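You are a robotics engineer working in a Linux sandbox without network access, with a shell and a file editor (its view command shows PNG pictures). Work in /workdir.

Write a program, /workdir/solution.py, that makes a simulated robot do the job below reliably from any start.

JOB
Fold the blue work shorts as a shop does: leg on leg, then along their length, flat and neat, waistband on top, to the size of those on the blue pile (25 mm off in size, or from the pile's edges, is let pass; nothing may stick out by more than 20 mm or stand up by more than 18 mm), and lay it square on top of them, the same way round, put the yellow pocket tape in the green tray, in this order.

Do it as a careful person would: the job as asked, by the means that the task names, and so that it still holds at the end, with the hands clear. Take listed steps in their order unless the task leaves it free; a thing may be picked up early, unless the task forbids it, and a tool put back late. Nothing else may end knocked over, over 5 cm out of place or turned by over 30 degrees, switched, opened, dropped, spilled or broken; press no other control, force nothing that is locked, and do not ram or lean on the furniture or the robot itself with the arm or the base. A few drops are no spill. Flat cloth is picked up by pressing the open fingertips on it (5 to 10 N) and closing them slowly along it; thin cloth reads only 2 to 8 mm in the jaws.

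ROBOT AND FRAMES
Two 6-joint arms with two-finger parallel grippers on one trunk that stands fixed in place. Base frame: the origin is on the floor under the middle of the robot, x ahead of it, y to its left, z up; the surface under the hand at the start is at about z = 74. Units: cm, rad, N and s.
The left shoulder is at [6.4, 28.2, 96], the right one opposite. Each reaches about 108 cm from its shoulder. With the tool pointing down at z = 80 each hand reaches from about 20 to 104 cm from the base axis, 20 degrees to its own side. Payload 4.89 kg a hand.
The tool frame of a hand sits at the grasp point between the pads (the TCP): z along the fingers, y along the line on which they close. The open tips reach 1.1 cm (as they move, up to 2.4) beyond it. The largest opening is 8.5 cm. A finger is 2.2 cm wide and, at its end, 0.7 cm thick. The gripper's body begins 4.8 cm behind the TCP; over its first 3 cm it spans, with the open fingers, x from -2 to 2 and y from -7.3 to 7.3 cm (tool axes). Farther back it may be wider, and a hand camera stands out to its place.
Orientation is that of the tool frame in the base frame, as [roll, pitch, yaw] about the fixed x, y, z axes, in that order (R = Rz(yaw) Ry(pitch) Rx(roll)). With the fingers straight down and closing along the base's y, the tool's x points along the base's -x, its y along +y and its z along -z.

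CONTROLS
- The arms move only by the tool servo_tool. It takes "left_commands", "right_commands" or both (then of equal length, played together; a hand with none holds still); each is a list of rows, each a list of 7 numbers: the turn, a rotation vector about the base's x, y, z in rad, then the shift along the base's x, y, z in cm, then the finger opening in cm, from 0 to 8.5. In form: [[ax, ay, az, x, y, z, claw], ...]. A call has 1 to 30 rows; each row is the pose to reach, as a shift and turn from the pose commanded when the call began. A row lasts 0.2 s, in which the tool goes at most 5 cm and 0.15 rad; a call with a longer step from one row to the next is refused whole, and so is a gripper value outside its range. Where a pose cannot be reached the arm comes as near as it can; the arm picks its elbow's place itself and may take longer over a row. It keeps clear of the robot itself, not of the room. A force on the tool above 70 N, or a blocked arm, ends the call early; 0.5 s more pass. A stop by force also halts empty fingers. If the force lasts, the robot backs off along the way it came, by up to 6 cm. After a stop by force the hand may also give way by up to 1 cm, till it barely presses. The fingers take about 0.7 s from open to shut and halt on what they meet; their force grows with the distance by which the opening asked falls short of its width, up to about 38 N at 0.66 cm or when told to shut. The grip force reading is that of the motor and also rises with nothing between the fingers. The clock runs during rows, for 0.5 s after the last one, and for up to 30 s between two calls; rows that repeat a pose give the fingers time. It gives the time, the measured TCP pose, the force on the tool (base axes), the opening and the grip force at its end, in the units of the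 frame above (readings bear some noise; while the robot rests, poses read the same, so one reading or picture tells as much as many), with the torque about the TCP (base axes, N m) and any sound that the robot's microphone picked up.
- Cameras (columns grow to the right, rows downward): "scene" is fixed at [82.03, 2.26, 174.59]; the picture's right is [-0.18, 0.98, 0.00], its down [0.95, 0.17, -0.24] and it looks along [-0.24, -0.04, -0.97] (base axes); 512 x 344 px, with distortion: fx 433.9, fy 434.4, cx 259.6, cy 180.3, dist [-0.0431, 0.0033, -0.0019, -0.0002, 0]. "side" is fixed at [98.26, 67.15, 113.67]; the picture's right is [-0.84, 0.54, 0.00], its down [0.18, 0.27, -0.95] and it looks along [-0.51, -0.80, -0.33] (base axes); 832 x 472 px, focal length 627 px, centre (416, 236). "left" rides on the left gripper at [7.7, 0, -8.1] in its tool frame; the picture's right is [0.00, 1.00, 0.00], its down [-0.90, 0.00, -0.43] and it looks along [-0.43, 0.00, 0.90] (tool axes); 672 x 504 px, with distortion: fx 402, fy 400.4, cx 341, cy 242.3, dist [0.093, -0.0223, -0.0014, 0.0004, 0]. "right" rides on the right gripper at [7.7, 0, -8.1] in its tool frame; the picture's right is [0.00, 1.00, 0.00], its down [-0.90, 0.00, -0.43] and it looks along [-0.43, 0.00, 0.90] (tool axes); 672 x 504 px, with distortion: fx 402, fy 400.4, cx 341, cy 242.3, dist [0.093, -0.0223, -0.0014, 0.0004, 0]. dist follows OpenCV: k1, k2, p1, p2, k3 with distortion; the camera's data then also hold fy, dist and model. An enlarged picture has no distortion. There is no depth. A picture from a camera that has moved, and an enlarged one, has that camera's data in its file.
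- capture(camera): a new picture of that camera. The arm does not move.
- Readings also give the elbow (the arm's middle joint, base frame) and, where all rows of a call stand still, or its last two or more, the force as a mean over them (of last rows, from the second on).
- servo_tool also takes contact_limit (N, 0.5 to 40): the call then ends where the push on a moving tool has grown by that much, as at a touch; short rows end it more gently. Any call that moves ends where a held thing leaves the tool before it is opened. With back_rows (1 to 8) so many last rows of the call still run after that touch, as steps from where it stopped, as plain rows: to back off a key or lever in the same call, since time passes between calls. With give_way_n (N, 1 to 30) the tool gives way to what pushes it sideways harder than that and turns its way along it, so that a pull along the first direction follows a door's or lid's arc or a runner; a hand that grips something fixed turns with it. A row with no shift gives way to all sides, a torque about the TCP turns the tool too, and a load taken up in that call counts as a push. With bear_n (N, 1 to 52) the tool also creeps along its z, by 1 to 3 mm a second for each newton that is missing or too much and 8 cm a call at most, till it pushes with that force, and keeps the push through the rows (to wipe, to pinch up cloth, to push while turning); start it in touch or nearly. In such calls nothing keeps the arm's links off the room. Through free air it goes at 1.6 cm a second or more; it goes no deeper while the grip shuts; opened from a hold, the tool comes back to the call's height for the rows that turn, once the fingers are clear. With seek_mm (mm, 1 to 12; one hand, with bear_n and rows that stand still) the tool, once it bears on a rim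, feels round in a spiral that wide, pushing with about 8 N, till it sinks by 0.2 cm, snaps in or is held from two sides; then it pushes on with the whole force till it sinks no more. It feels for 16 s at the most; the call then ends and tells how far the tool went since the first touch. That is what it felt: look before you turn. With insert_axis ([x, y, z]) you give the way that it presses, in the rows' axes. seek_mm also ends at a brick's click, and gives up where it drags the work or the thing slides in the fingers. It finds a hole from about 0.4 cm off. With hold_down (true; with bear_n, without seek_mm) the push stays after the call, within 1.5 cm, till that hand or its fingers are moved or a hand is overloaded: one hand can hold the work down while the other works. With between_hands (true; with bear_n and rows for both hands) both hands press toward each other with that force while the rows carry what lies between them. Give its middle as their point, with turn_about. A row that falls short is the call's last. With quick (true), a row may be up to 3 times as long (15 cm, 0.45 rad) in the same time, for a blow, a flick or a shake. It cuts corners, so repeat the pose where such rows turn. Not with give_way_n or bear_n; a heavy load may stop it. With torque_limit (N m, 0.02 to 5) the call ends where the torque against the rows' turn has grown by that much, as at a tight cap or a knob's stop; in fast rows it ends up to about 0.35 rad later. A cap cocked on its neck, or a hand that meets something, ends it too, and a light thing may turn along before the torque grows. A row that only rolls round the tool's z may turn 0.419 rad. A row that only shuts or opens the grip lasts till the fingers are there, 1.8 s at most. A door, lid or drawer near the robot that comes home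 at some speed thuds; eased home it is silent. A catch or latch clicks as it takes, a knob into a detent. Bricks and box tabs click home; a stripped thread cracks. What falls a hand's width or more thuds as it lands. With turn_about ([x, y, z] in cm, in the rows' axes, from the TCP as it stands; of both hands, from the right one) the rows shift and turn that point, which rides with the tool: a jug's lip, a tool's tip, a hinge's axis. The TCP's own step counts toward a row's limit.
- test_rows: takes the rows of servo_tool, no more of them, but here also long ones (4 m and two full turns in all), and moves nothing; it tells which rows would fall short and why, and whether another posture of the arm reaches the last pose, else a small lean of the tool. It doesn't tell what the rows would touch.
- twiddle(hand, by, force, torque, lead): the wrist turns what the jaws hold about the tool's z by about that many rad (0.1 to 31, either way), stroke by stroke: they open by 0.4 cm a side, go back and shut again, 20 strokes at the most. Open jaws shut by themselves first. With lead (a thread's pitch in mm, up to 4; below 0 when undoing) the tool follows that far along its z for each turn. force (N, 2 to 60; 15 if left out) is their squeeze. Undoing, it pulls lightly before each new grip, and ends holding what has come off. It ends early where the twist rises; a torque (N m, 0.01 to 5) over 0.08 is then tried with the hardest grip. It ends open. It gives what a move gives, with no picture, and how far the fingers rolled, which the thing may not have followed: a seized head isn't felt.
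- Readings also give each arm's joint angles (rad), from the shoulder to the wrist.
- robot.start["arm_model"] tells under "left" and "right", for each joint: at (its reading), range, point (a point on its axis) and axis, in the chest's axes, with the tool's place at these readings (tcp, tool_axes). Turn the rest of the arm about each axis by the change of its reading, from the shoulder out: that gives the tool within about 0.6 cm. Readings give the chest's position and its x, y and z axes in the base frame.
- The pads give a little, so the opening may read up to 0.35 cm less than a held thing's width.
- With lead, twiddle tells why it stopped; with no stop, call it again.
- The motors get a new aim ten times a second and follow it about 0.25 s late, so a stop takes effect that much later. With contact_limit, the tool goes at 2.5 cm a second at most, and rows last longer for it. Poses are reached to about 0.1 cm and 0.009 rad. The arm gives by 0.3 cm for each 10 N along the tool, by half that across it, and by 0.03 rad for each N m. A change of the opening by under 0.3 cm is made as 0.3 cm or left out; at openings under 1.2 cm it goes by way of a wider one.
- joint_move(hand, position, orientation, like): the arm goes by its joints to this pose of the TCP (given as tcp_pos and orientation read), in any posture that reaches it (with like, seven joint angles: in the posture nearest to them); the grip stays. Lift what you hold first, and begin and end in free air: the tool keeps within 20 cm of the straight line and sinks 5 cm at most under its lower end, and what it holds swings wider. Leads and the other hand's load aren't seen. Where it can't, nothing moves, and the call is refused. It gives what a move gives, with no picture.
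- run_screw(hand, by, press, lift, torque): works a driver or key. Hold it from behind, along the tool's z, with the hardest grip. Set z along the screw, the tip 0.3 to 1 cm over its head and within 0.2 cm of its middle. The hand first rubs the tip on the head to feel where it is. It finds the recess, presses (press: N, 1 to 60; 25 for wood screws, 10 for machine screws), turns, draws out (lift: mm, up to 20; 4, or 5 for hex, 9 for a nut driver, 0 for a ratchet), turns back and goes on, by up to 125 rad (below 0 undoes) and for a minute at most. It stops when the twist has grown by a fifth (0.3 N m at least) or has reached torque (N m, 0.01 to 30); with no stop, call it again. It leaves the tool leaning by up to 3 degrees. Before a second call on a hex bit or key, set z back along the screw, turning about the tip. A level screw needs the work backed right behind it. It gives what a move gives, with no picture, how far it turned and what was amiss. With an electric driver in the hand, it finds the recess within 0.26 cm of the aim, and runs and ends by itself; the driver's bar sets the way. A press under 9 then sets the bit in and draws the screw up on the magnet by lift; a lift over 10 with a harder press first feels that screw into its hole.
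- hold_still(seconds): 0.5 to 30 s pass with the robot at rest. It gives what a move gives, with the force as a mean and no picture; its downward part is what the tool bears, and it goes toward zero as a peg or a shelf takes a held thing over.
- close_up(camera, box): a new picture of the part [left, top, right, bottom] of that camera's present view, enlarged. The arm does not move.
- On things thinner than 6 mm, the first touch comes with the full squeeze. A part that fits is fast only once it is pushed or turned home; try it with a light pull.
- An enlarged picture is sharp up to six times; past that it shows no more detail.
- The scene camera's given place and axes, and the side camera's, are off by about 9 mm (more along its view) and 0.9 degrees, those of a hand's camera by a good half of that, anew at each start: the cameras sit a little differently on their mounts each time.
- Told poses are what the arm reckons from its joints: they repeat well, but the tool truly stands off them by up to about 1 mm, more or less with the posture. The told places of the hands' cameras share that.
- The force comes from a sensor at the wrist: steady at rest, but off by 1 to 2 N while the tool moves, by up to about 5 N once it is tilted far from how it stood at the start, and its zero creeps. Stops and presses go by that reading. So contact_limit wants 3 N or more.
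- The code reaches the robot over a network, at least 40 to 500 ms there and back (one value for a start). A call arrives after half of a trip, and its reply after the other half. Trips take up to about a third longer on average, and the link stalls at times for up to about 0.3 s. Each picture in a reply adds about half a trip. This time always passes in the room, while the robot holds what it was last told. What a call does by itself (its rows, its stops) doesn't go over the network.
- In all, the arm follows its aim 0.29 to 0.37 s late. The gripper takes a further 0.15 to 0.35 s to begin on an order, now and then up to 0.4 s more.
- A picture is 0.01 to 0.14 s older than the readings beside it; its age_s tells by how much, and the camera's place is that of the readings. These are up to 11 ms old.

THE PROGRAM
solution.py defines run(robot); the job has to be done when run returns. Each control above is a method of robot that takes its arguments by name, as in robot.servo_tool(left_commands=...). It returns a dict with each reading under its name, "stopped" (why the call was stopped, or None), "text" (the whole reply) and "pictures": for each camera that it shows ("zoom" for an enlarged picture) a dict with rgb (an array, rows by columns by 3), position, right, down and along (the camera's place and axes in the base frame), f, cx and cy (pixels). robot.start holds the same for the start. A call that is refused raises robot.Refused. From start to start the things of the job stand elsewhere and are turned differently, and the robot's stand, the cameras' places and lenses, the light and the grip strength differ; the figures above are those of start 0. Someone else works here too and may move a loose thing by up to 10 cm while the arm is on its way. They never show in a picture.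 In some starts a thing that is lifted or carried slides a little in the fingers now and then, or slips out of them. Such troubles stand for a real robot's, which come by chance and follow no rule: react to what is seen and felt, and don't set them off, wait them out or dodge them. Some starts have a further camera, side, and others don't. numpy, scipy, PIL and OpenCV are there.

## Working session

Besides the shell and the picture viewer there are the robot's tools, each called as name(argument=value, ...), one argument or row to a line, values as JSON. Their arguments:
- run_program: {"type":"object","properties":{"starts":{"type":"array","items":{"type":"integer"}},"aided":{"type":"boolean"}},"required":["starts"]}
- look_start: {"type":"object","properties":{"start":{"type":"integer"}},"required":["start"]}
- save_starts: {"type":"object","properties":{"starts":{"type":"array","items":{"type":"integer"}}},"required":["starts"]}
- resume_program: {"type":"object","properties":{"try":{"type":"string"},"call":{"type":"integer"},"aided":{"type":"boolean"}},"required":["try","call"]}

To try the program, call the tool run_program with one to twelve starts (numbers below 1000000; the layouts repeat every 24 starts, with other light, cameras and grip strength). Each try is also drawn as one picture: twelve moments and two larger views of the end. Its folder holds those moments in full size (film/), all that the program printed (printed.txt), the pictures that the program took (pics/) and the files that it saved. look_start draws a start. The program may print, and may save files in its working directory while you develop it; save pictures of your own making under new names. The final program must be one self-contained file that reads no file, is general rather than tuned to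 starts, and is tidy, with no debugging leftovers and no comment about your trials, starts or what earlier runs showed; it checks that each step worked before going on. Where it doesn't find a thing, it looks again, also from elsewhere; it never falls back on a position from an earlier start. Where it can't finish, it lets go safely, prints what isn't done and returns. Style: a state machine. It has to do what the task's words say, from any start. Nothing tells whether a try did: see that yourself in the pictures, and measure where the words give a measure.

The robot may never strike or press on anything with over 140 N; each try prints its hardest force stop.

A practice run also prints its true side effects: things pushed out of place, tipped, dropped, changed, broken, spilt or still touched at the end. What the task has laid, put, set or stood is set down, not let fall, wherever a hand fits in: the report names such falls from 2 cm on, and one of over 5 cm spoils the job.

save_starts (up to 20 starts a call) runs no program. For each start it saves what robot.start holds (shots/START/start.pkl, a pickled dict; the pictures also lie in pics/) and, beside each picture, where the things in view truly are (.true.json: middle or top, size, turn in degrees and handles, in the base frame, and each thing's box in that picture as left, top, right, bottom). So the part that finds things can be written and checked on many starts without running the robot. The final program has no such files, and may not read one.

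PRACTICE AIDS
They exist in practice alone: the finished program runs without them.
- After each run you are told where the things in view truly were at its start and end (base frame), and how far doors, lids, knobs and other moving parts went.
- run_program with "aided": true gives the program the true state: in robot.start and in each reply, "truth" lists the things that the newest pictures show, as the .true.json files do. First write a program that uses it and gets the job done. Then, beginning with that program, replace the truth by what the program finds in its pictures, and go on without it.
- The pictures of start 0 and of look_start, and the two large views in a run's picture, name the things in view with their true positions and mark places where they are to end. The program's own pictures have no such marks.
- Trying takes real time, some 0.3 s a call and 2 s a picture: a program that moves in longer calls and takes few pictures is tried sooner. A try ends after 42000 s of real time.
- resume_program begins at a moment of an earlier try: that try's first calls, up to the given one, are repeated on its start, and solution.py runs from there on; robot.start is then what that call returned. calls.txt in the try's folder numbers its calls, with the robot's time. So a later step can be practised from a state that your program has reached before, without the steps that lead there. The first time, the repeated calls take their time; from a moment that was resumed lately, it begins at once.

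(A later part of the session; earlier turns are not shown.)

View /tmp/a.png

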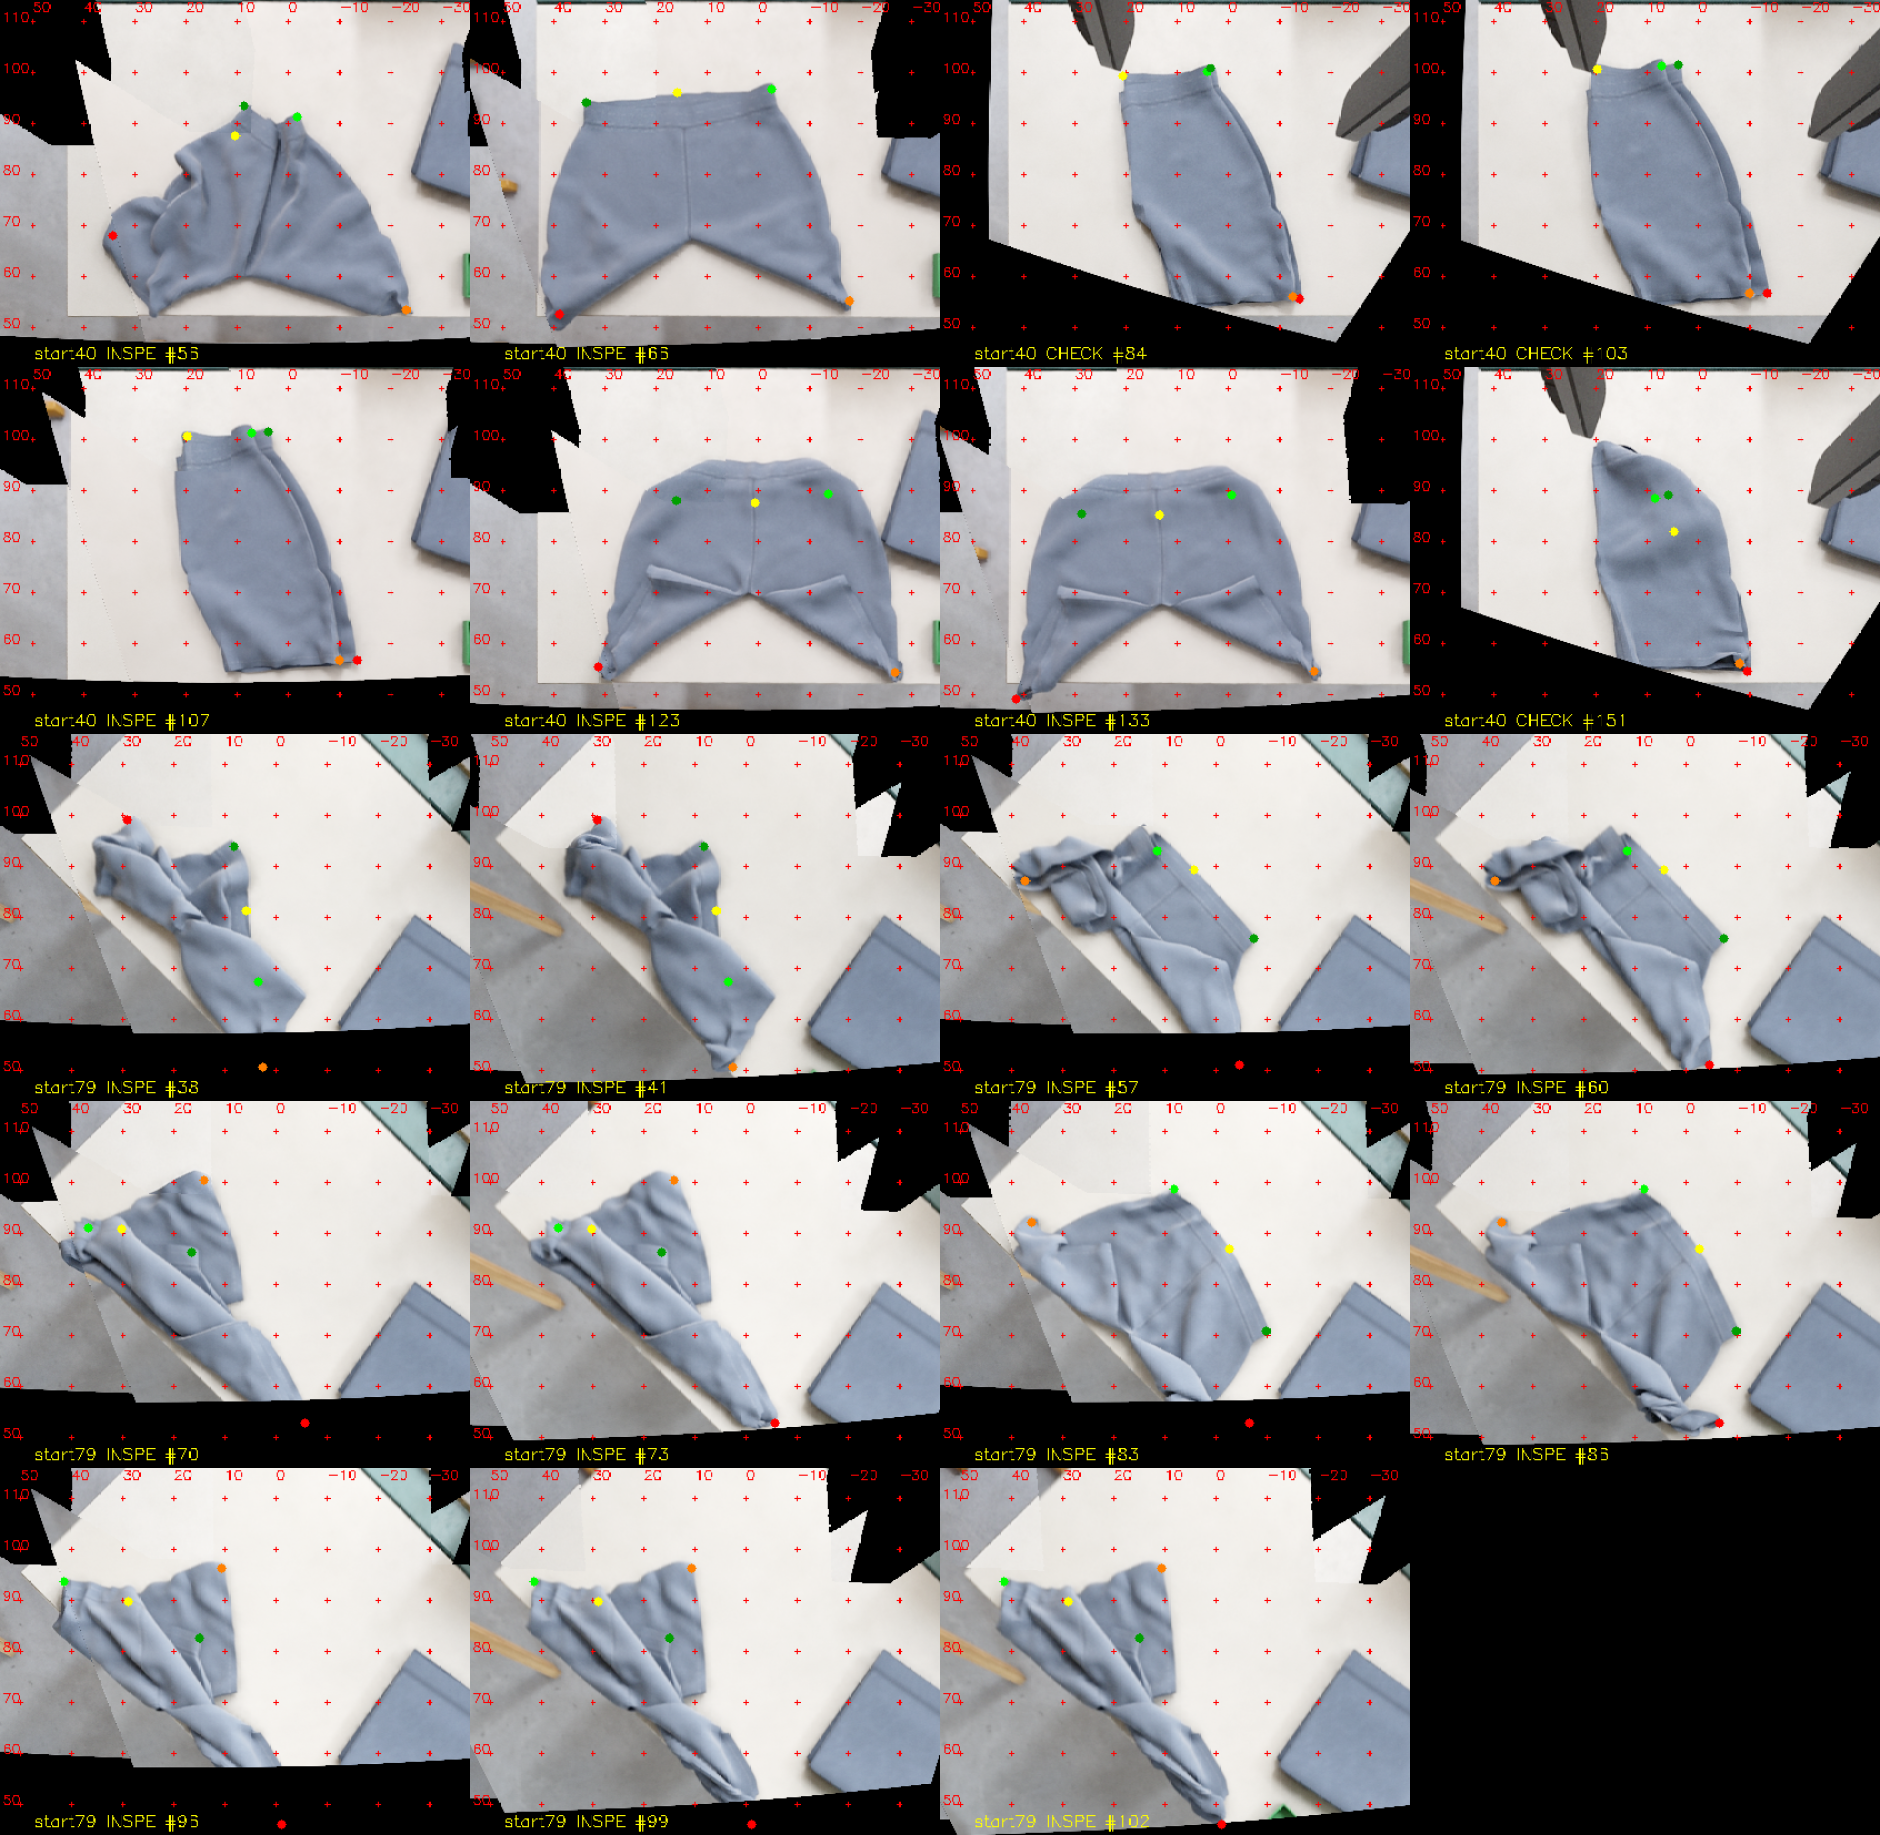

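```bash
cd /workdir/dev; sed -n 112,160p ../runs/016_start40/log.txt | cut -c1-260; echo ......; sed -n 208,262p ../runs/016_start40/log.txt | cut -c1-260
```

```text
== REGRIP
  #58 rows 9 wall 1018 t 94.1  L [66.7 33.4 76.7] F[-0.9  0.8  1. ] o4.56 R [ 56.1 -20.7  76.6] F[-0.2 -0.6  0.2] o4.56
       own [[67.4, 33.9, 74.1], [53.2, -22.8, 74.1], [91.2, -1.7, 76.5], [93.4, 8.7, 75.1]] neck [87.6, 10.6, 74.8] top 78.7 open 0.61
  #59 rows 13 wall 1103 t 97.5  L [66.9 33.4 76.8] F[1.4 1.2 8.3] o0.33 R [ 56.4 -20.7  76.7] F[1.2 0.  6.9] o0.45
       own [[66.9, 33.2, 74.0], [53.9, -23.6, 75.2], [91.2, -1.7, 76.5], [93.4, 8.7, 75.1]] neck [87.6, 10.6, 74.8] top 78.8 open 0.6
  #60 rows 3 wall 1135 t 98.8  L [66.3 32.3 80.3] F[-0.9  0.4 -0.6] o0.27 R [ 56.2 -19.8  80.3] F[ 0.2 -0.6 -0.6] o0.45
       own [[66.4, 32.2, 76.1], [53.6, -22.7, 78.7], [91.2, -1.7, 76.5], [93.4, 8.7, 75.1]] neck [87.6, 10.6, 74.8] top 80.2 open 0.59
== SPREAD
  #61 rows 13 wall 1215 t 102.2  L [ 75.6  39.7 123.2] F[ 0.2  1.  -1.5] o0.27 R [ 80.2 -11.6 123.1] F[ 0.2  0.  -1. ] o0.45
       own [[76.9, 40.2, 119.3], [79.3, -15.0, 120.7], [91.8, -0.7, 83.7], [89.7, 31.5, 84.1]] neck [85.3, 15.1, 80.0] top 122.9 open 0.24
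  #62 rows 3 wall 1251 t 103.8  L [ 75.4  41.8 123.1] F[-0.1  0.8 -0.7] o0.27 R [ 80.3 -13.9 123.2] F[-0.4  1.3 -1.1] o0.45
       own [[76.7, 42.3, 119.2], [79.5, -17.3, 120.8], [83.8, -2.9, 82.5], [81.4, 32.7, 82.6]] neck [78.8, 14.6, 81.1] top 122.9 open 0.15
  #63 rows 20 wall 1368 t 108.5  L [52.6 39.2 77.7] F[ 0.6 -0.1  0.2] o0.27 R [ 57.4 -15.1  77.8] F[1.5 0.3 2.8] o0.39
       own [[52.9, 39.0, 74.2], [55.6, -18.4, 75.9], [96.8, -2.6, 76.0], [94.0, 33.8, 75.8]] neck [96.0, 15.9, 74.2] top 77.5 open 0.74
  #64 rows 7 wall 1407 t 110.6  L [52.8 39.2 84.2] F[-1.   0.2  0.1] o3.96 R [ 57.5 -15.2  84.1] F[ 0.  -0.4 -0.3] o3.99
       own [[52.6, 38.9, 74.3], [55.1, -17.8, 74.6], [96.8, -2.6, 76.0], [94.0, 33.8, 75.7]] neck [96.0, 15.9, 74.2] top 77.7 open 0.75
== INSPECT
  #65 rows 7 wall 1413 t 112.8  L [ 67.8  28.6 123.4] F[-0.2  0.3  0.3] o8.52 R [ 65.4  -6.3 122.9] F[ 0.  -0.8 -0.7] o8.52
       own [[52.6, 38.9, 74.3], [55.1, -17.8, 74.6], [96.8, -2.6, 76.0], [94.0, 33.8, 75.7]] neck [96.0, 15.9, 74.2] top 77.7 open 0.75
  #66 capture left INSPECT
  #67 capture right INSPECT
area 1809.625 seam (array([95.7, 15.2]), 3.559975431952489, array([66.6, 13.4]), 29.1, [[0.5, 1.3, 1.7, 1.3], [-0.5, 0.3, 0.5, 0.9]]) lay (array([55., 12.]), 5.0, [array([52.7, 39.2]), array([ 57.5, -15.1])], 10.326177597045898)
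== LEG_ON_LEG
  #68 rows 9 wall 1430 t 116.0  L [93.9 14.8 76.7] F[-0.7  0.9  0. ] o4.56 R [69.7 13.3 76.8] F[-0.5 -0.6  0.5] o4.56
       own [[52.6, 38.9, 74.3], [55.1, -17.8, 74.6], [96.8, -2.6, 76.0], [94.0, 33.8, 75.7]] neck [96.0, 15.9, 74.2] top 77.7 open 0.75
  #69 rows 17 wall 1525 t 120.1  L [94.2 14.8 76.8] F[0.2 2.5 6.4] o0.72 R [70.  13.3 76.8] F[ 1.6 -1.5  7.6] o0.84
       own [[52.7, 37.9, 74.3], [55.0, -15.8, 74.6], [97.0, -0.6, 76.0], [94.9, 32.0, 75.7]] neck [96.0, 15.0, 75.0] top 77.3 open 0.72
  #70 rows 3 wall 1562 t 121.4  L [93.8 14.7 80.3] F[-1.2  0.8 -0.6] o0.63 R [69.4 13.2 80.3] F[ 0.7 -0.6 -0.3] o0.72
       own [[52.7, 37.9, 74.2], [55.0, -15.8, 74.6], [96.7, 0.8, 76.2], [94.8, 31.0, 75.7]] neck [95.6, 15.0, 78.5] top 79.7 open 0.7
== LAY_DOUBLED
  #71 rows 15 wall 1638 t 125.1  L [ 88.   14.8 128.2] F[ 1.7  3.5 -1.9] o0.63 R [ 74.2  13.6 108.3] F[0.4 0.8 0.7] o0.72
       own [[85.3, 17.0, 74.2], [85.5, 11.6, 74.1], [97.8, 7.9, 116.3], [101.0, 12.4, 114.2]] neck [90.6, 15.3, 128.3] top 128.6 open 0.12
  #72 capture side LAY_DOUBLED
  #73 capture scene LAY_DOUBLED
  #74 capture left LAY_DOUBLED
  #75 capture right LAY_DOUBLED
  #76 rows 21 wall 1733 t 130.4  L [ 63.4 -34.2 130.3] F[ 0.1  4.3 -2.2] o0.60 R [ 46.3 -24.2 116. ] F[-0.1  0.8 -0.5] o0.75
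       own [[50.7, -24.1, 79.0], [47.2, -30.7, 79.9], [69.7, -44.4, 117.3], [74.0, -41.3, 115.1]] neck [65.9, -35.7, 130.2] top 130.4 open 0.13
  #77 capture side LAY_DOUBLED
  #78 capture scene LAY_DOUBLED
  #79 capture left LAY_DOUBLED
  #80 capture right LAY_DOUBLED
  #81 rows 23 wall 1931 t 136.3  L [97.8 21.4 77.2] F[-3.6  1.   0. ] o0.45 R [72.5 18.7 77.4] F[0.5 1.1 0. ] o0.72
       own [[55.6, -13.8, 74.2], [56.0, -12.5, 77.0], [100.2, 4.2, 76.9], [100.8, 3.5, 74.2]] neck [99.6, 20.1, 75.6] top 78.0 open 0.47
  #82 rows 10 wall 2023 t 138.4  L [97.8 23.5 79.8] F[-0.2  0.9 -0.1] o2.64 R [71.2 19.9 79.6] F[-0.7  0.2 -0.1] o2.64
     ! right hand out of reach, approached as far as the arm can: row 7 (row 7: the arm would meet the other arm; short by 0.5 cm and 0.07 rad)
       own [[55.6, -13.8, 74.2], [56.0, -12.6, 77.0], [100.1, 4.3, 77.0], [100.8, 3.5, 74.3]] neck [99.3, 20.8, 74.4] top 78.1 open 0.48
doubled [101.  22.] 5.0 C [-1.8, 1.0, 74.4] W [-2.4, 17.6, 77.0] [-1.8, 18.4, 74.3] H [-48.3, 31.7, 74.2] [-47.8, 30.5, 77.0] top 78.1 box [[-47.9, 7.1], [-48.1, 31.9], [-1.6, 19.3], [-1.8, 1.0]] twist {'left': -1.3322676295501878e-15, 'right': 3.9968028886505
== CHECK_LEGS
......
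== LIFT_HEAP
  #109 rows 11 wall 2651 t 175.5  L [ 58.6 -12.1  76.6] F[-0.2  0.8  0.3] o4.53 R [ 44.  -45.9 116. ] F[-0.2 -0.3 -0.1] o8.52
       own [[56.5, -13.3, 74.1], [56.6, -9.7, 75.3], [101.3, 7.3, 76.8], [101.4, 4.1, 74.7]] neck [100.6, 19.8, 74.1] top 77.9 open 0.49
  #110 rows 13 wall 2741 t 179.4  L [ 58.8 -12.1  76.6] F[0.2 1.3 7.6] o0.36
       own [[57.7, -13.8, 74.4], [57.9, -10.6, 75.8], [101.1, 6.9, 76.9], [101.4, 3.8, 74.8]] neck [100.4, 19.7, 74.2] top 77.9 open 0.48
  #111 rows 3 wall 2768 t 180.8  L [ 58.5 -12.1  80.3] F[ 0.1  1.5 -0.8] o0.36
       own [[57.3, -13.7, 78.3], [57.3, -9.5, 80.0], [100.8, 6.6, 77.0], [101.1, 3.5, 74.8]] neck [100.2, 19.5, 74.2] top 80.9 open 0.49
== TAKE_TAIL
  #112 rows 14 wall 2849 t 184.3  L [ 64.  -15.6 123.8] F[-0.2  1.9 -1.4] o0.36 R [ 44.  -45.9 116. ] F[ 0.2 -0.5 -0.2] o8.52
       own [[66.4, -16.2, 123.0], [52.6, -12.9, 55.0], [74.2, -7.2, 74.7], [75.8, -16.0, 77.5]] neck [68.2, -3.4, 74.1] top 123.2 open 0.21
  #113 rows 25 wall 2961 t 190.2  L [ 71.  35. 101.] F[-0.3 -0.5 -1.2] o0.36 R [ 68.2  -2.4 111.9] F[-0.7 -0.5 -0.5] o8.52
       own [[72.9, 34.9, 99.5], [54.4, -22.2, 76.0], [76.7, -4.2, 74.3], [86.2, 11.5, 74.9]] neck [77.3, -1.2, 75.5] top 100.0 open 0.39
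  #114 capture right TAKE_TAIL
  #115 rows 8 wall 3014 t 192.8  R [ 55.3 -19.   76.7] F[-0.4 -0.2 -0.2] o4.47
       own [[72.9, 34.9, 99.5], [54.4, -21.6, 76.2], [76.7, -4.2, 74.3], [86.2, 11.5, 74.9]] neck [77.3, -1.2, 75.5] top 100.0 open 0.39
  #116 rows 13 wall 3086 t 196.1  R [ 55.4 -19.   76.6] F[ 1.2 -0.5  7.3] o0.36
       own [[72.9, 34.8, 99.5], [55.4, -20.7, 76.6], [76.7, -4.2, 74.3], [86.2, 11.5, 74.9]] neck [77.3, -1.2, 75.6] top 100.0 open 0.38
  #117 rows 3 wall 3118 t 197.4  R [ 55.2 -19.   80.4] F[-0.6 -0.2 -0.6] o0.36
       own [[72.9, 34.8, 99.5], [55.2, -20.8, 80.4], [76.7, -4.2, 74.3], [86.2, 11.5, 74.9]] neck [77.3, -1.2, 75.6] top 100.0 open 0.38
== SPREAD
  #118 rows 12 wall 3188 t 200.6  L [ 77.   27.8 118.2] F[ 0.5  2.1 -0.5] o0.36 R [ 77.  -23.7 118.1] F[ 0.2  0.5 -0.5] o0.33
       own [[79.4, 27.5, 117.6], [76.9, -25.6, 118.1], [80.1, -12.7, 74.2], [83.2, 17.5, 74.8]] neck [80.8, -0.1, 75.1] top 118.7 open 0.19
  #119 rows 3 wall 3219 t 202.2  L [ 77.   30.  118.1] F[ 0.7  1.9 -0.2] o0.36 R [ 77.  -26.  118.1] F[ 0.2  1.1 -0.7] o0.33
       own [[79.4, 29.7, 117.6], [76.9, -27.8, 118.1], [80.3, -13.2, 74.2], [83.3, 17.5, 74.7]] neck [81.1, 0.1, 75.2] top 118.7 open 0.18
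  #120 rows 18 wall 3303 t 206.5  L [55.  29.3 77.7] F[0.6 0.  0.7] o0.36 R [ 55.  -25.2  77.6] F[ 0.8 -0.4  0. ] o0.33
       own [[57.0, 29.3, 76.3], [54.8, -27.1, 77.6], [89.3, -13.5, 74.1], [87.9, 16.1, 74.1]] neck [87.5, 0.8, 74.1] top 78.5 open 0.68
  #121 rows 7 wall 3345 t 208.6  L [55.1 29.2 84.1] F[-0.9  0.4 -0.3] o4.05 R [ 55.  -25.2  84.1] F[-0.1 -0.6 -0.3] o4.05
       own [[55.3, 31.4, 76.9], [54.5, -26.7, 78.2], [89.3, -13.5, 74.1], [87.9, 16.1, 74.1]] neck [87.5, 0.8, 74.1] top 78.5 open 0.68
== INSPECT
  #122 rows 6 wall 3361 t 210.7  L [ 68.1  18.7 123.5] F[-0.8  0.4  0.3] o8.52 R [ 68.3 -15.3 123.4] F[-0.2 -0.3 -0.4] o8.52
       own [[55.3, 31.4, 76.9], [54.4, -26.7, 78.2], [89.3, -13.5, 74.1], [87.9, 16.1, 74.1]] neck [87.5, 0.8, 74.1] top 78.5 open 0.68
  #123 capture left INSPECT
  #124 capture right INSPECT
area 1662.0 seam (array([95.4,  0.5]), -3.133899725358804, array([69.3,  1.9]), 26.200000000000006, [[-4.9, 0.8, 0.1, -0.5], [-0.4, 1.0, 1.4, 0.9]]) lay (array([55.,  2.]), 0.0, [array([55. , 29.3]), array([ 55. , -25.2])], 12.76152515411377)
== REGRIP
  #125 rows 9 wall 3391 t 213.7  L [56.2 28.9 76.6] F[0.4 0.6 1.1] o4.56 R [ 56.2 -25.5  76.7] F[-0.6 -0.2  0. ] o4.53
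       own [[54.5, 31.4, 76.3], [54.2, -26.6, 77.9], [89.3, -13.5, 74.1], [87.9, 16.1, 74.1]] neck [87.5, 0.8, 74.1] top 78.0 open 0.69
  #126 rows 13 wall 3496 t 217.0  L [56.5 29.  76.7] F[1.5 0.9 6.5] o0.63 R [ 56.5 -25.5  76.6] F[ 1.4 -0.9  6.5] o0.63
       own [[55.2, 32.1, 76.0], [55.2, -27.9, 77.6], [89.1, -13.3, 74.2], [87.6, 16.0, 74.2]] neck [86.9, 0.7, 74.1] top 78.3 open 0.67
  #127 rows 3 wall 3533 t 218.3  L [56.1 27.9 80.4] F[ 1.   0.9 -0.5] o0.63 R [ 56.  -24.5  80.3] F[ 0.  -0.6 -0.6] o0.60
       own [[54.6, 30.7, 79.7], [54.7, -26.8, 81.4], [88.9, -13.2, 74.2], [87.4, 15.9, 74.2]] neck [86.4, 0.7, 74.1] top 82.1 open 0.66
== SPREAD
  #128 rows 13 wall 3618 t 222.0  L [ 75.6  39.7 123.2] F[-0.1  1.6 -1.5] o0.63 R [ 80.1 -11.7 123.2] F[-0.5  0.1 -0.9] o0.60
       own [[74.1, 42.2, 121.8], [78.7, -14.2, 123.4], [82.0, -5.1, 82.4], [79.3, 30.5, 80.8]] neck [79.8, 12.5, 80.2] top 124.7 open 0.17
  #129 rows 3 wall 3654 t 223.6  L [ 75.4  41.9 123.2] F[ 0.6  1.6 -0.4] o0.63 R [ 80.3 -13.9 123.2] F[-0.6  1.2 -1.2] o0.60
       own [[74.0, 44.4, 121.8], [78.9, -16.4, 123.5], [79.4, -5.4, 82.8], [74.9, 29.8, 81.4]] neck [77.9, 12.2, 81.5] top 124.8 open 0.15
  #130 rows 20 wall 3767 t 228.3  L [52.6 39.1 77.6] F[0.4 0.4 0.1] o0.60 R [ 57.4 -15.1  77.6] F[-0.2  0.1  0.2] o0.48
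       own [[50.7, 41.6, 76.9], [56.2, -17.6, 78.5], [89.0, -0.5, 74.2], [85.5, 28.8, 74.2]] neck [85.1, 13.5, 74.1] top 79.3 open 0.67
  #131 rows 7 wall 3806 t 230.4  L [52.7 39.1 84.1] F[-0.4  0.6 -0.7] o3.99 R [ 57.5 -15.1  84.2] F[ 0.  -1.  -0.2] o3.99
       own [[49.2, 41.7, 73.2], [54.6, -16.8, 77.9], [89.0, -0.5, 74.1], [85.5, 28.8, 74.1]] neck [85.1, 13.5, 74.1] top 78.0 open 0.68
== INSPECT
  #132 rows 6 wall 3819 t 232.3  L [ 67.9  28.7 123.5] F[-0.7  0.4  0.1] o8.49 R [ 65.4  -6.3 122.8] F[-0.6 -0.1 -0.2] o8.52
       own [[49.2, 41.7, 73.2], [54.6, -16.7, 77.9], [89.0, -0.5, 74.1], [85.5, 28.8, 74.1]] neck [85.1, 13.5, 74.1] top 78.0 open 0.68
  #133 capture left INSPECT
  #134 capture right INSPECT
```

```bash
cd /workdir/dev; cat r12.py; python3 r12.py 016_start72,016_start33,016_start27,016_start45,016_start40,016_start79
```

```text
from off import *
import importlib.util
exec(open('/workdir/dev/job.py').read())
import ast
def scene_of(run):
    L=[l for l in open(f'/workdir/runs/{run}/log.txt') if l.startswith('mount')][-1]
    v=[float(x) for x in re.findall(r'-?\d+\.?\d*(?:e-?\d+)?',L[L.index('pile'):])]
    sc=Scene(ARM); sc.pile,sc.tray,sc.tape=Frame(v[0:2],v[2]),Frame(v[3:5],v[5]),Frame(v[6:8],0)
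    t=sc.table=Table.__new__(Table); t.middle,t.yaw,t.half=np.array(v[8:10]),v[10],np.array(v[11:13]); t.inward=direction(t.yaw); t.across=left_of(t.inward); t.mask=t.clearance(Grid.XY)>0
    return sc
if __name__=='__main__':
  ims=[]
  for r in sys.argv[1].split(','):
    sc=scene_of(r)
    for g in groups(r):
        if g[0]['tag']!='TAKE_TAIL': continue
        sh=sc.shorts(g[:1]); c=(76,12); im=zoom(g[:1],c,(22,26),74.7,9,2.5)
        px=lambda p:(int((c[1]+26-p[1])*9),int((c[0]+22-p[0])*9))
        for tip,way,ang in corners(sh.mask,3.0): cv2.circle(im,px(tip),7,(255,0,255),1); cv2.putText(im,'%d'%ang,px(tip-3*way),0,0.5,(255,0,255),1)
        cv2.polylines(im,[np.array([px(p) for p in Grid.outline(sh.mask)])],True,(0,255,0),1)
        cv2.putText(im,r,(30,im.shape[0]-8),0,0.5,(0,255,255),1); ims.append(im)
  cv2.imwrite('/tmp/a.png',mont(ims,4,468))
```

View /tmp/a.png

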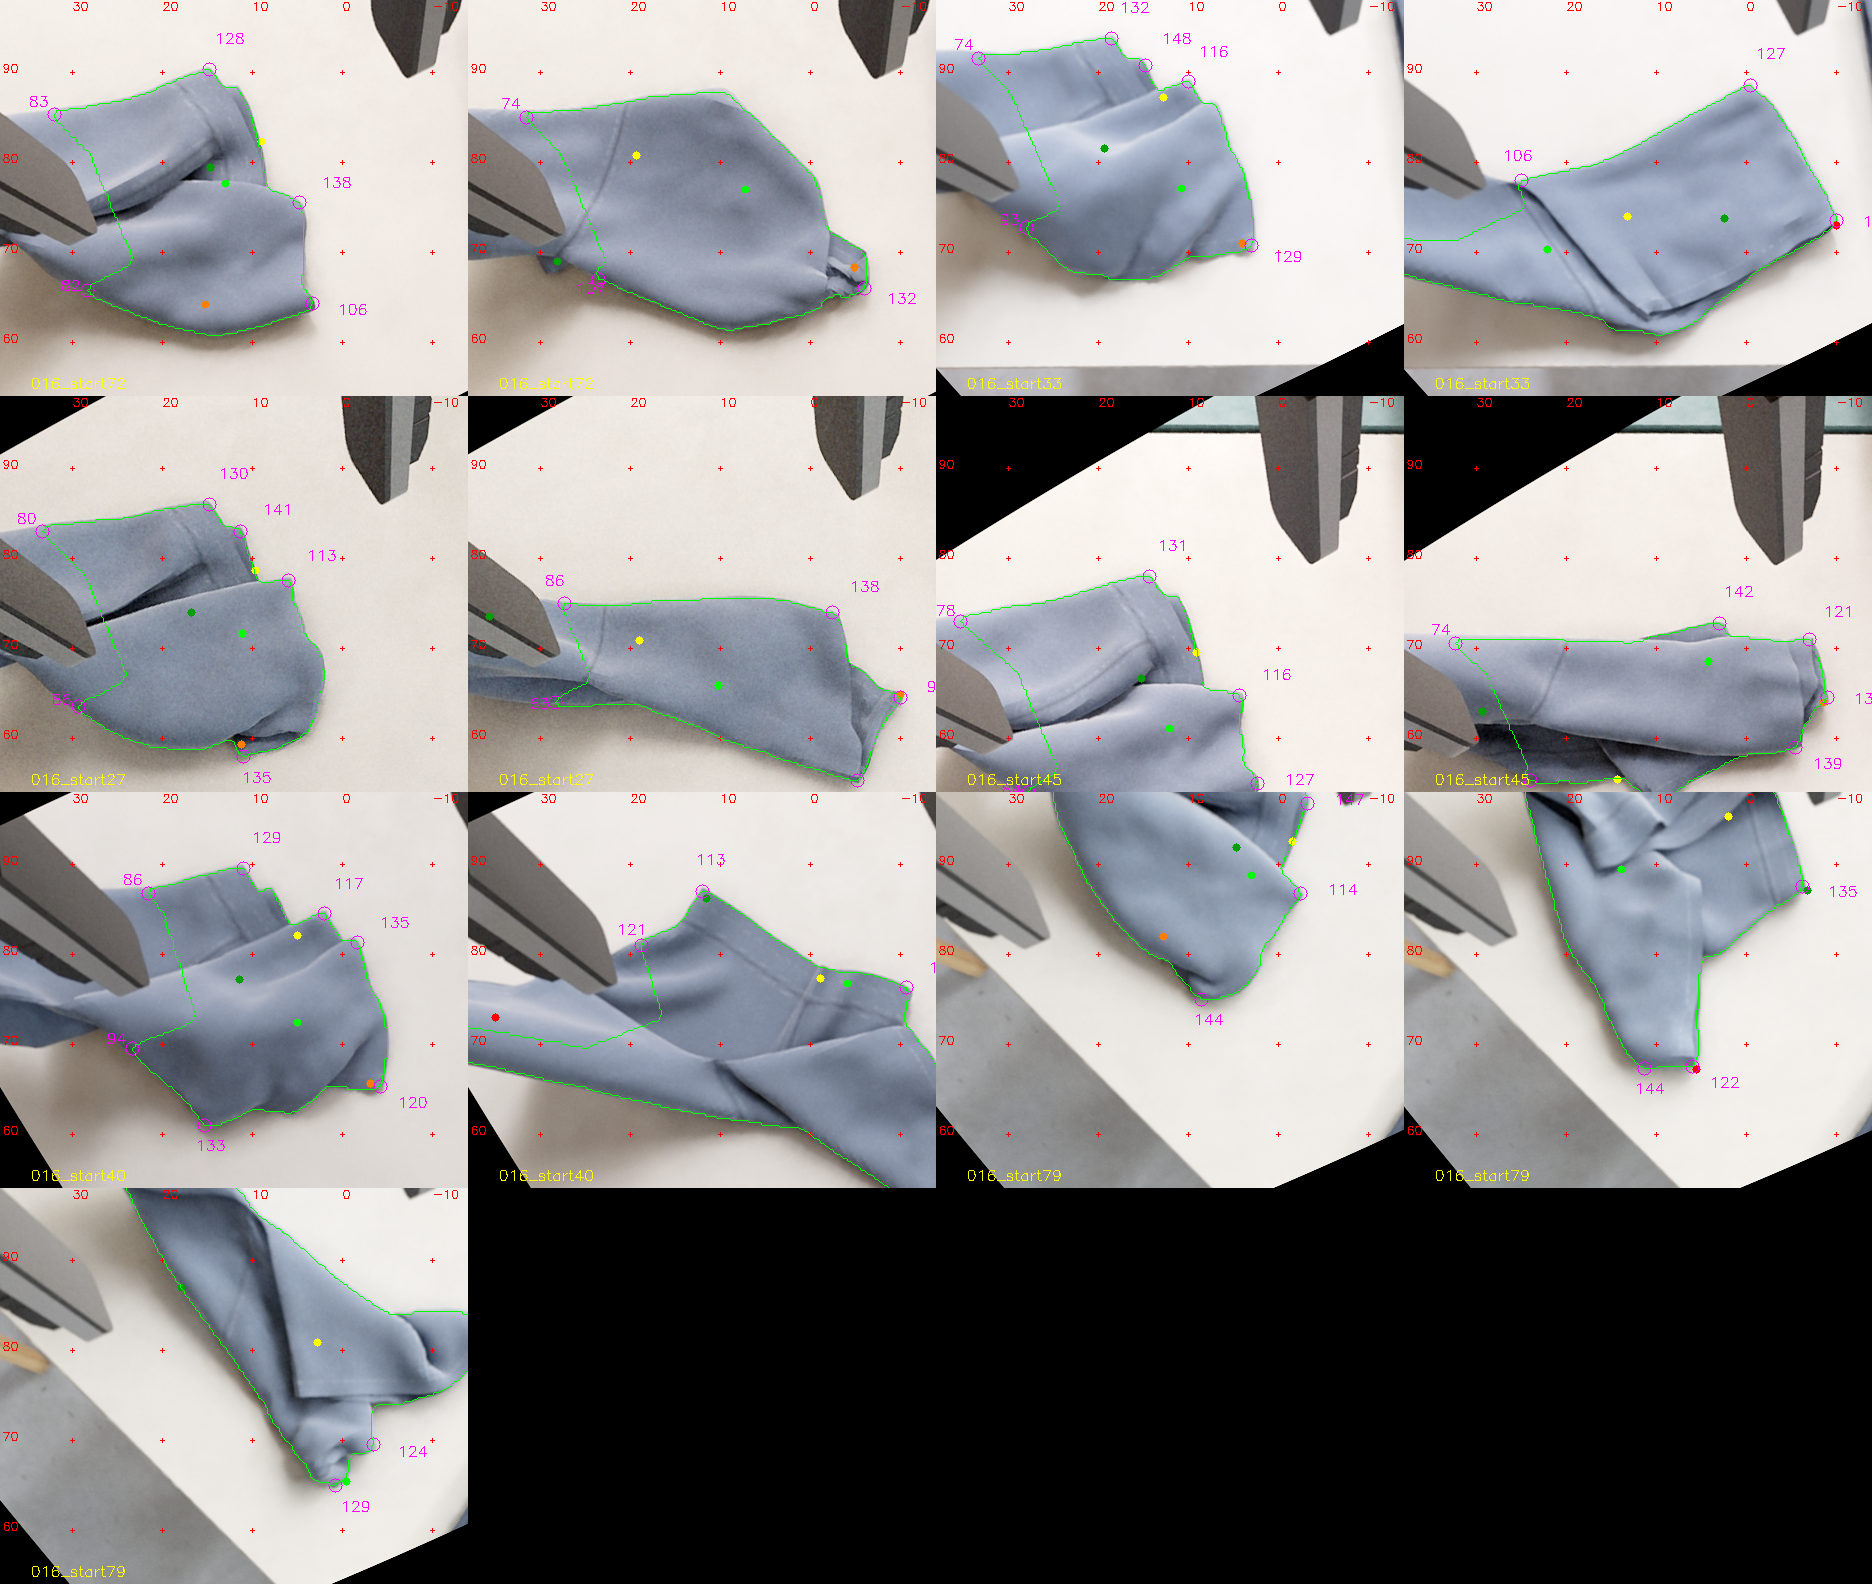

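```bash
cd /workdir/dev; sed -n '/def take_tail/,/def corner_pinches/p' job_e13.py; sed -n '/def spread/,/# -- folding/p' job_e13.py;  python3 r12.py 015_start48,015_start50,015_start55,015_start59,015_start61,015_start73,014_start24,014_start28,014_start30,014_start31,014_start49,014_start71
```

```text
    def take_tail(self):
        """The holding hand trails the shorts across the table, and the other pinches a corner of their far end."""
        hands, holder = self.hands, first(self.hands.holding())
        if not holder:
            return State.INSPECT
        taker, side, frame = OTHER[holder], SIDE[holder], self.scene.place_to_spread()
        frame = frame.moved((0.0, side * max(dist(frame.place((16.0, 0.0)), self.body.arm[taker].base[:2]) - 88.0, 0.0)))
        self.where = frame.place((16.0, 0.0))

        def hold(across, height):
            return hands.held_near(holder, frame.place((16.0, across * side)), height, frame.yaw)

        for across, height in ((-33.0, 24.6), (-22.0, 13.0)):
            tip = hands.tips()[holder]
            clear = max(tip[2] - TABLE_Z, 33.6 if self.scene.from_things(tip[:2]) > 12.0 else 58.0)
            move = hands.travel({taker: hands.aside(taker)}) if hands.tips()[taker][1] * side > -35.0 else self.body.move()
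            move.to(hands.held_near(holder, tip[:2], clear, frame.yaw), step=6.0).to(hold(22.0, 61.8), step=6.0).wait([holder], 2)
            move.to(hold(across + 8.0, height), step=5.0).to(hold(across, height))
            hands.travel({taker: self.body.viewpoint(taker, frame.place((14.0, 4.0 * side)), 48.0)}, move).wait([taker], 1).run()
            hands.check_holds([holder])
            pinch = self.tail_pinch(taker, frame)
            if pinch and hands.misses < 4:
                hands.pinch({taker: pinch})
                hands.twist = {holder: -90.0, taker: pinch.yaw - frame.yaw - 90.0}
                return State.SPREAD
        move = hands.travel({taker: hands.aside(taker)}).to(hold(-8.0, 40.0), step=6.0)
        hands.let_go(move.to(hold(-8.0, 2.0)), [holder])
        return State.INSPECT

    def tail_pinch(self, hand, frame):
        """A pinch at the near corner of the end that trails on the table, the farther inside the more have missed."""
        tail = self.scene.shorts([self.body.capture(hand)])
        if not tail:
            return None
        line = Grid.outline(tail.mask)
        end = line[np.argmax(frame.local(line) @ (-0.93, -0.37 * SIDE[hand]))]
        way = inward_at(tail.mask, end)
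        places = filter(self.scene.room_to_pinch, (end + inset * way for inset in np.arange(2.5 + self.hands.misses, 9.0)))
        return first(pinch for xy in places for pinch in self.hands.pinch_options(hand, xy, heading(way), 45))

    def corner_pinches(self, tips, most_inset):
    def spread(self):
        """Both hands stretch the shorts, swing them out and draw them back onto the table."""
        hands, height, table, frame = self.hands, self.SPREAD_HEIGHT, self.scene.table, self.scene.place_to_spread()
        self.where = frame.place((16.0, 0.0))

        def farthest(span):
            return first(ahead for ahead in np.arange(height + 5.0, -20.0, -1.0) if hands.abreast(frame, ahead + 2.0, span, height)
                         and (frame.place((ahead, 0.0)) - table.middle) @ table.inward < table.half[0] - 4.0) or 0.0

        hands.carry(hands.abreast(frame, farthest(68.0) - 22.0, min(hands.span(), 58.0), height, 25.0), 10.0, 8.0).run()
        span = hands.tighten(70.0) - 1.5
        frame = self.scene.place_to_spread(span, self.spread_depth)
        move = hands.follow(self.body.move(), [hands.abreast(frame, farthest(span), span, height, 25.0)], 7.5)
        hands.follow(move, [hands.abreast(frame, 3.0, span, 3.1)], 5.5)
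        hands.follow(move, [hands.abreast(frame, 0.0, span, 1.2)], 2.0).run()
        hands.check_holds()
        overhang = max(1.0 - table.clearance(frame.origin), 0.0)
        self.lay = Lay(frame, [tip[:2] + overhang * frame.a for tip in hands.tips().values()], False)
        hands.let_go(self.body.move(), HANDS, 4.0)
        return State.INSPECT

    def open_out(self):
        """Both hands take the waist's corners and draw the shorts out flat, legs trailing."""
        hands = self.hands
        pinches = self.corner_pinches(self.shorts.two_corners(self.lay.frame, 0.5), 5.0)
        if not pinches:
            self.spread_depth += 3.0
            return State.REGRIP
        self.pinch(pinches, ease=1.3)
        frame = self.scene.place_to_open_out()
        self.where = frame.place((-22.0, 0.0))

        def path(span):
            return hands.longest_drape({h: at(frame.place((0.0, -SIDE[h] * span / 2)), TABLE_Z + 0.7) for h in HANDS}, frame.yaw, LENGTH - 2.5, 61.0)

        hands.carry(first(path(min(hands.span(), 29.0)) or []), 20.0, 7.0).run()
        hands.follow(self.body.move(), path(hands.tighten(WAIST + 2.0) - 0.8)).run()
        hands.check_holds()
        self.lay = Lay(Frame(frame.origin, frame.yaw + 180.0), [tip[:2] for tip in hands.tips().values()], True)
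        hands.unpinch()
        return State.INSPECT

    # -- folding
```

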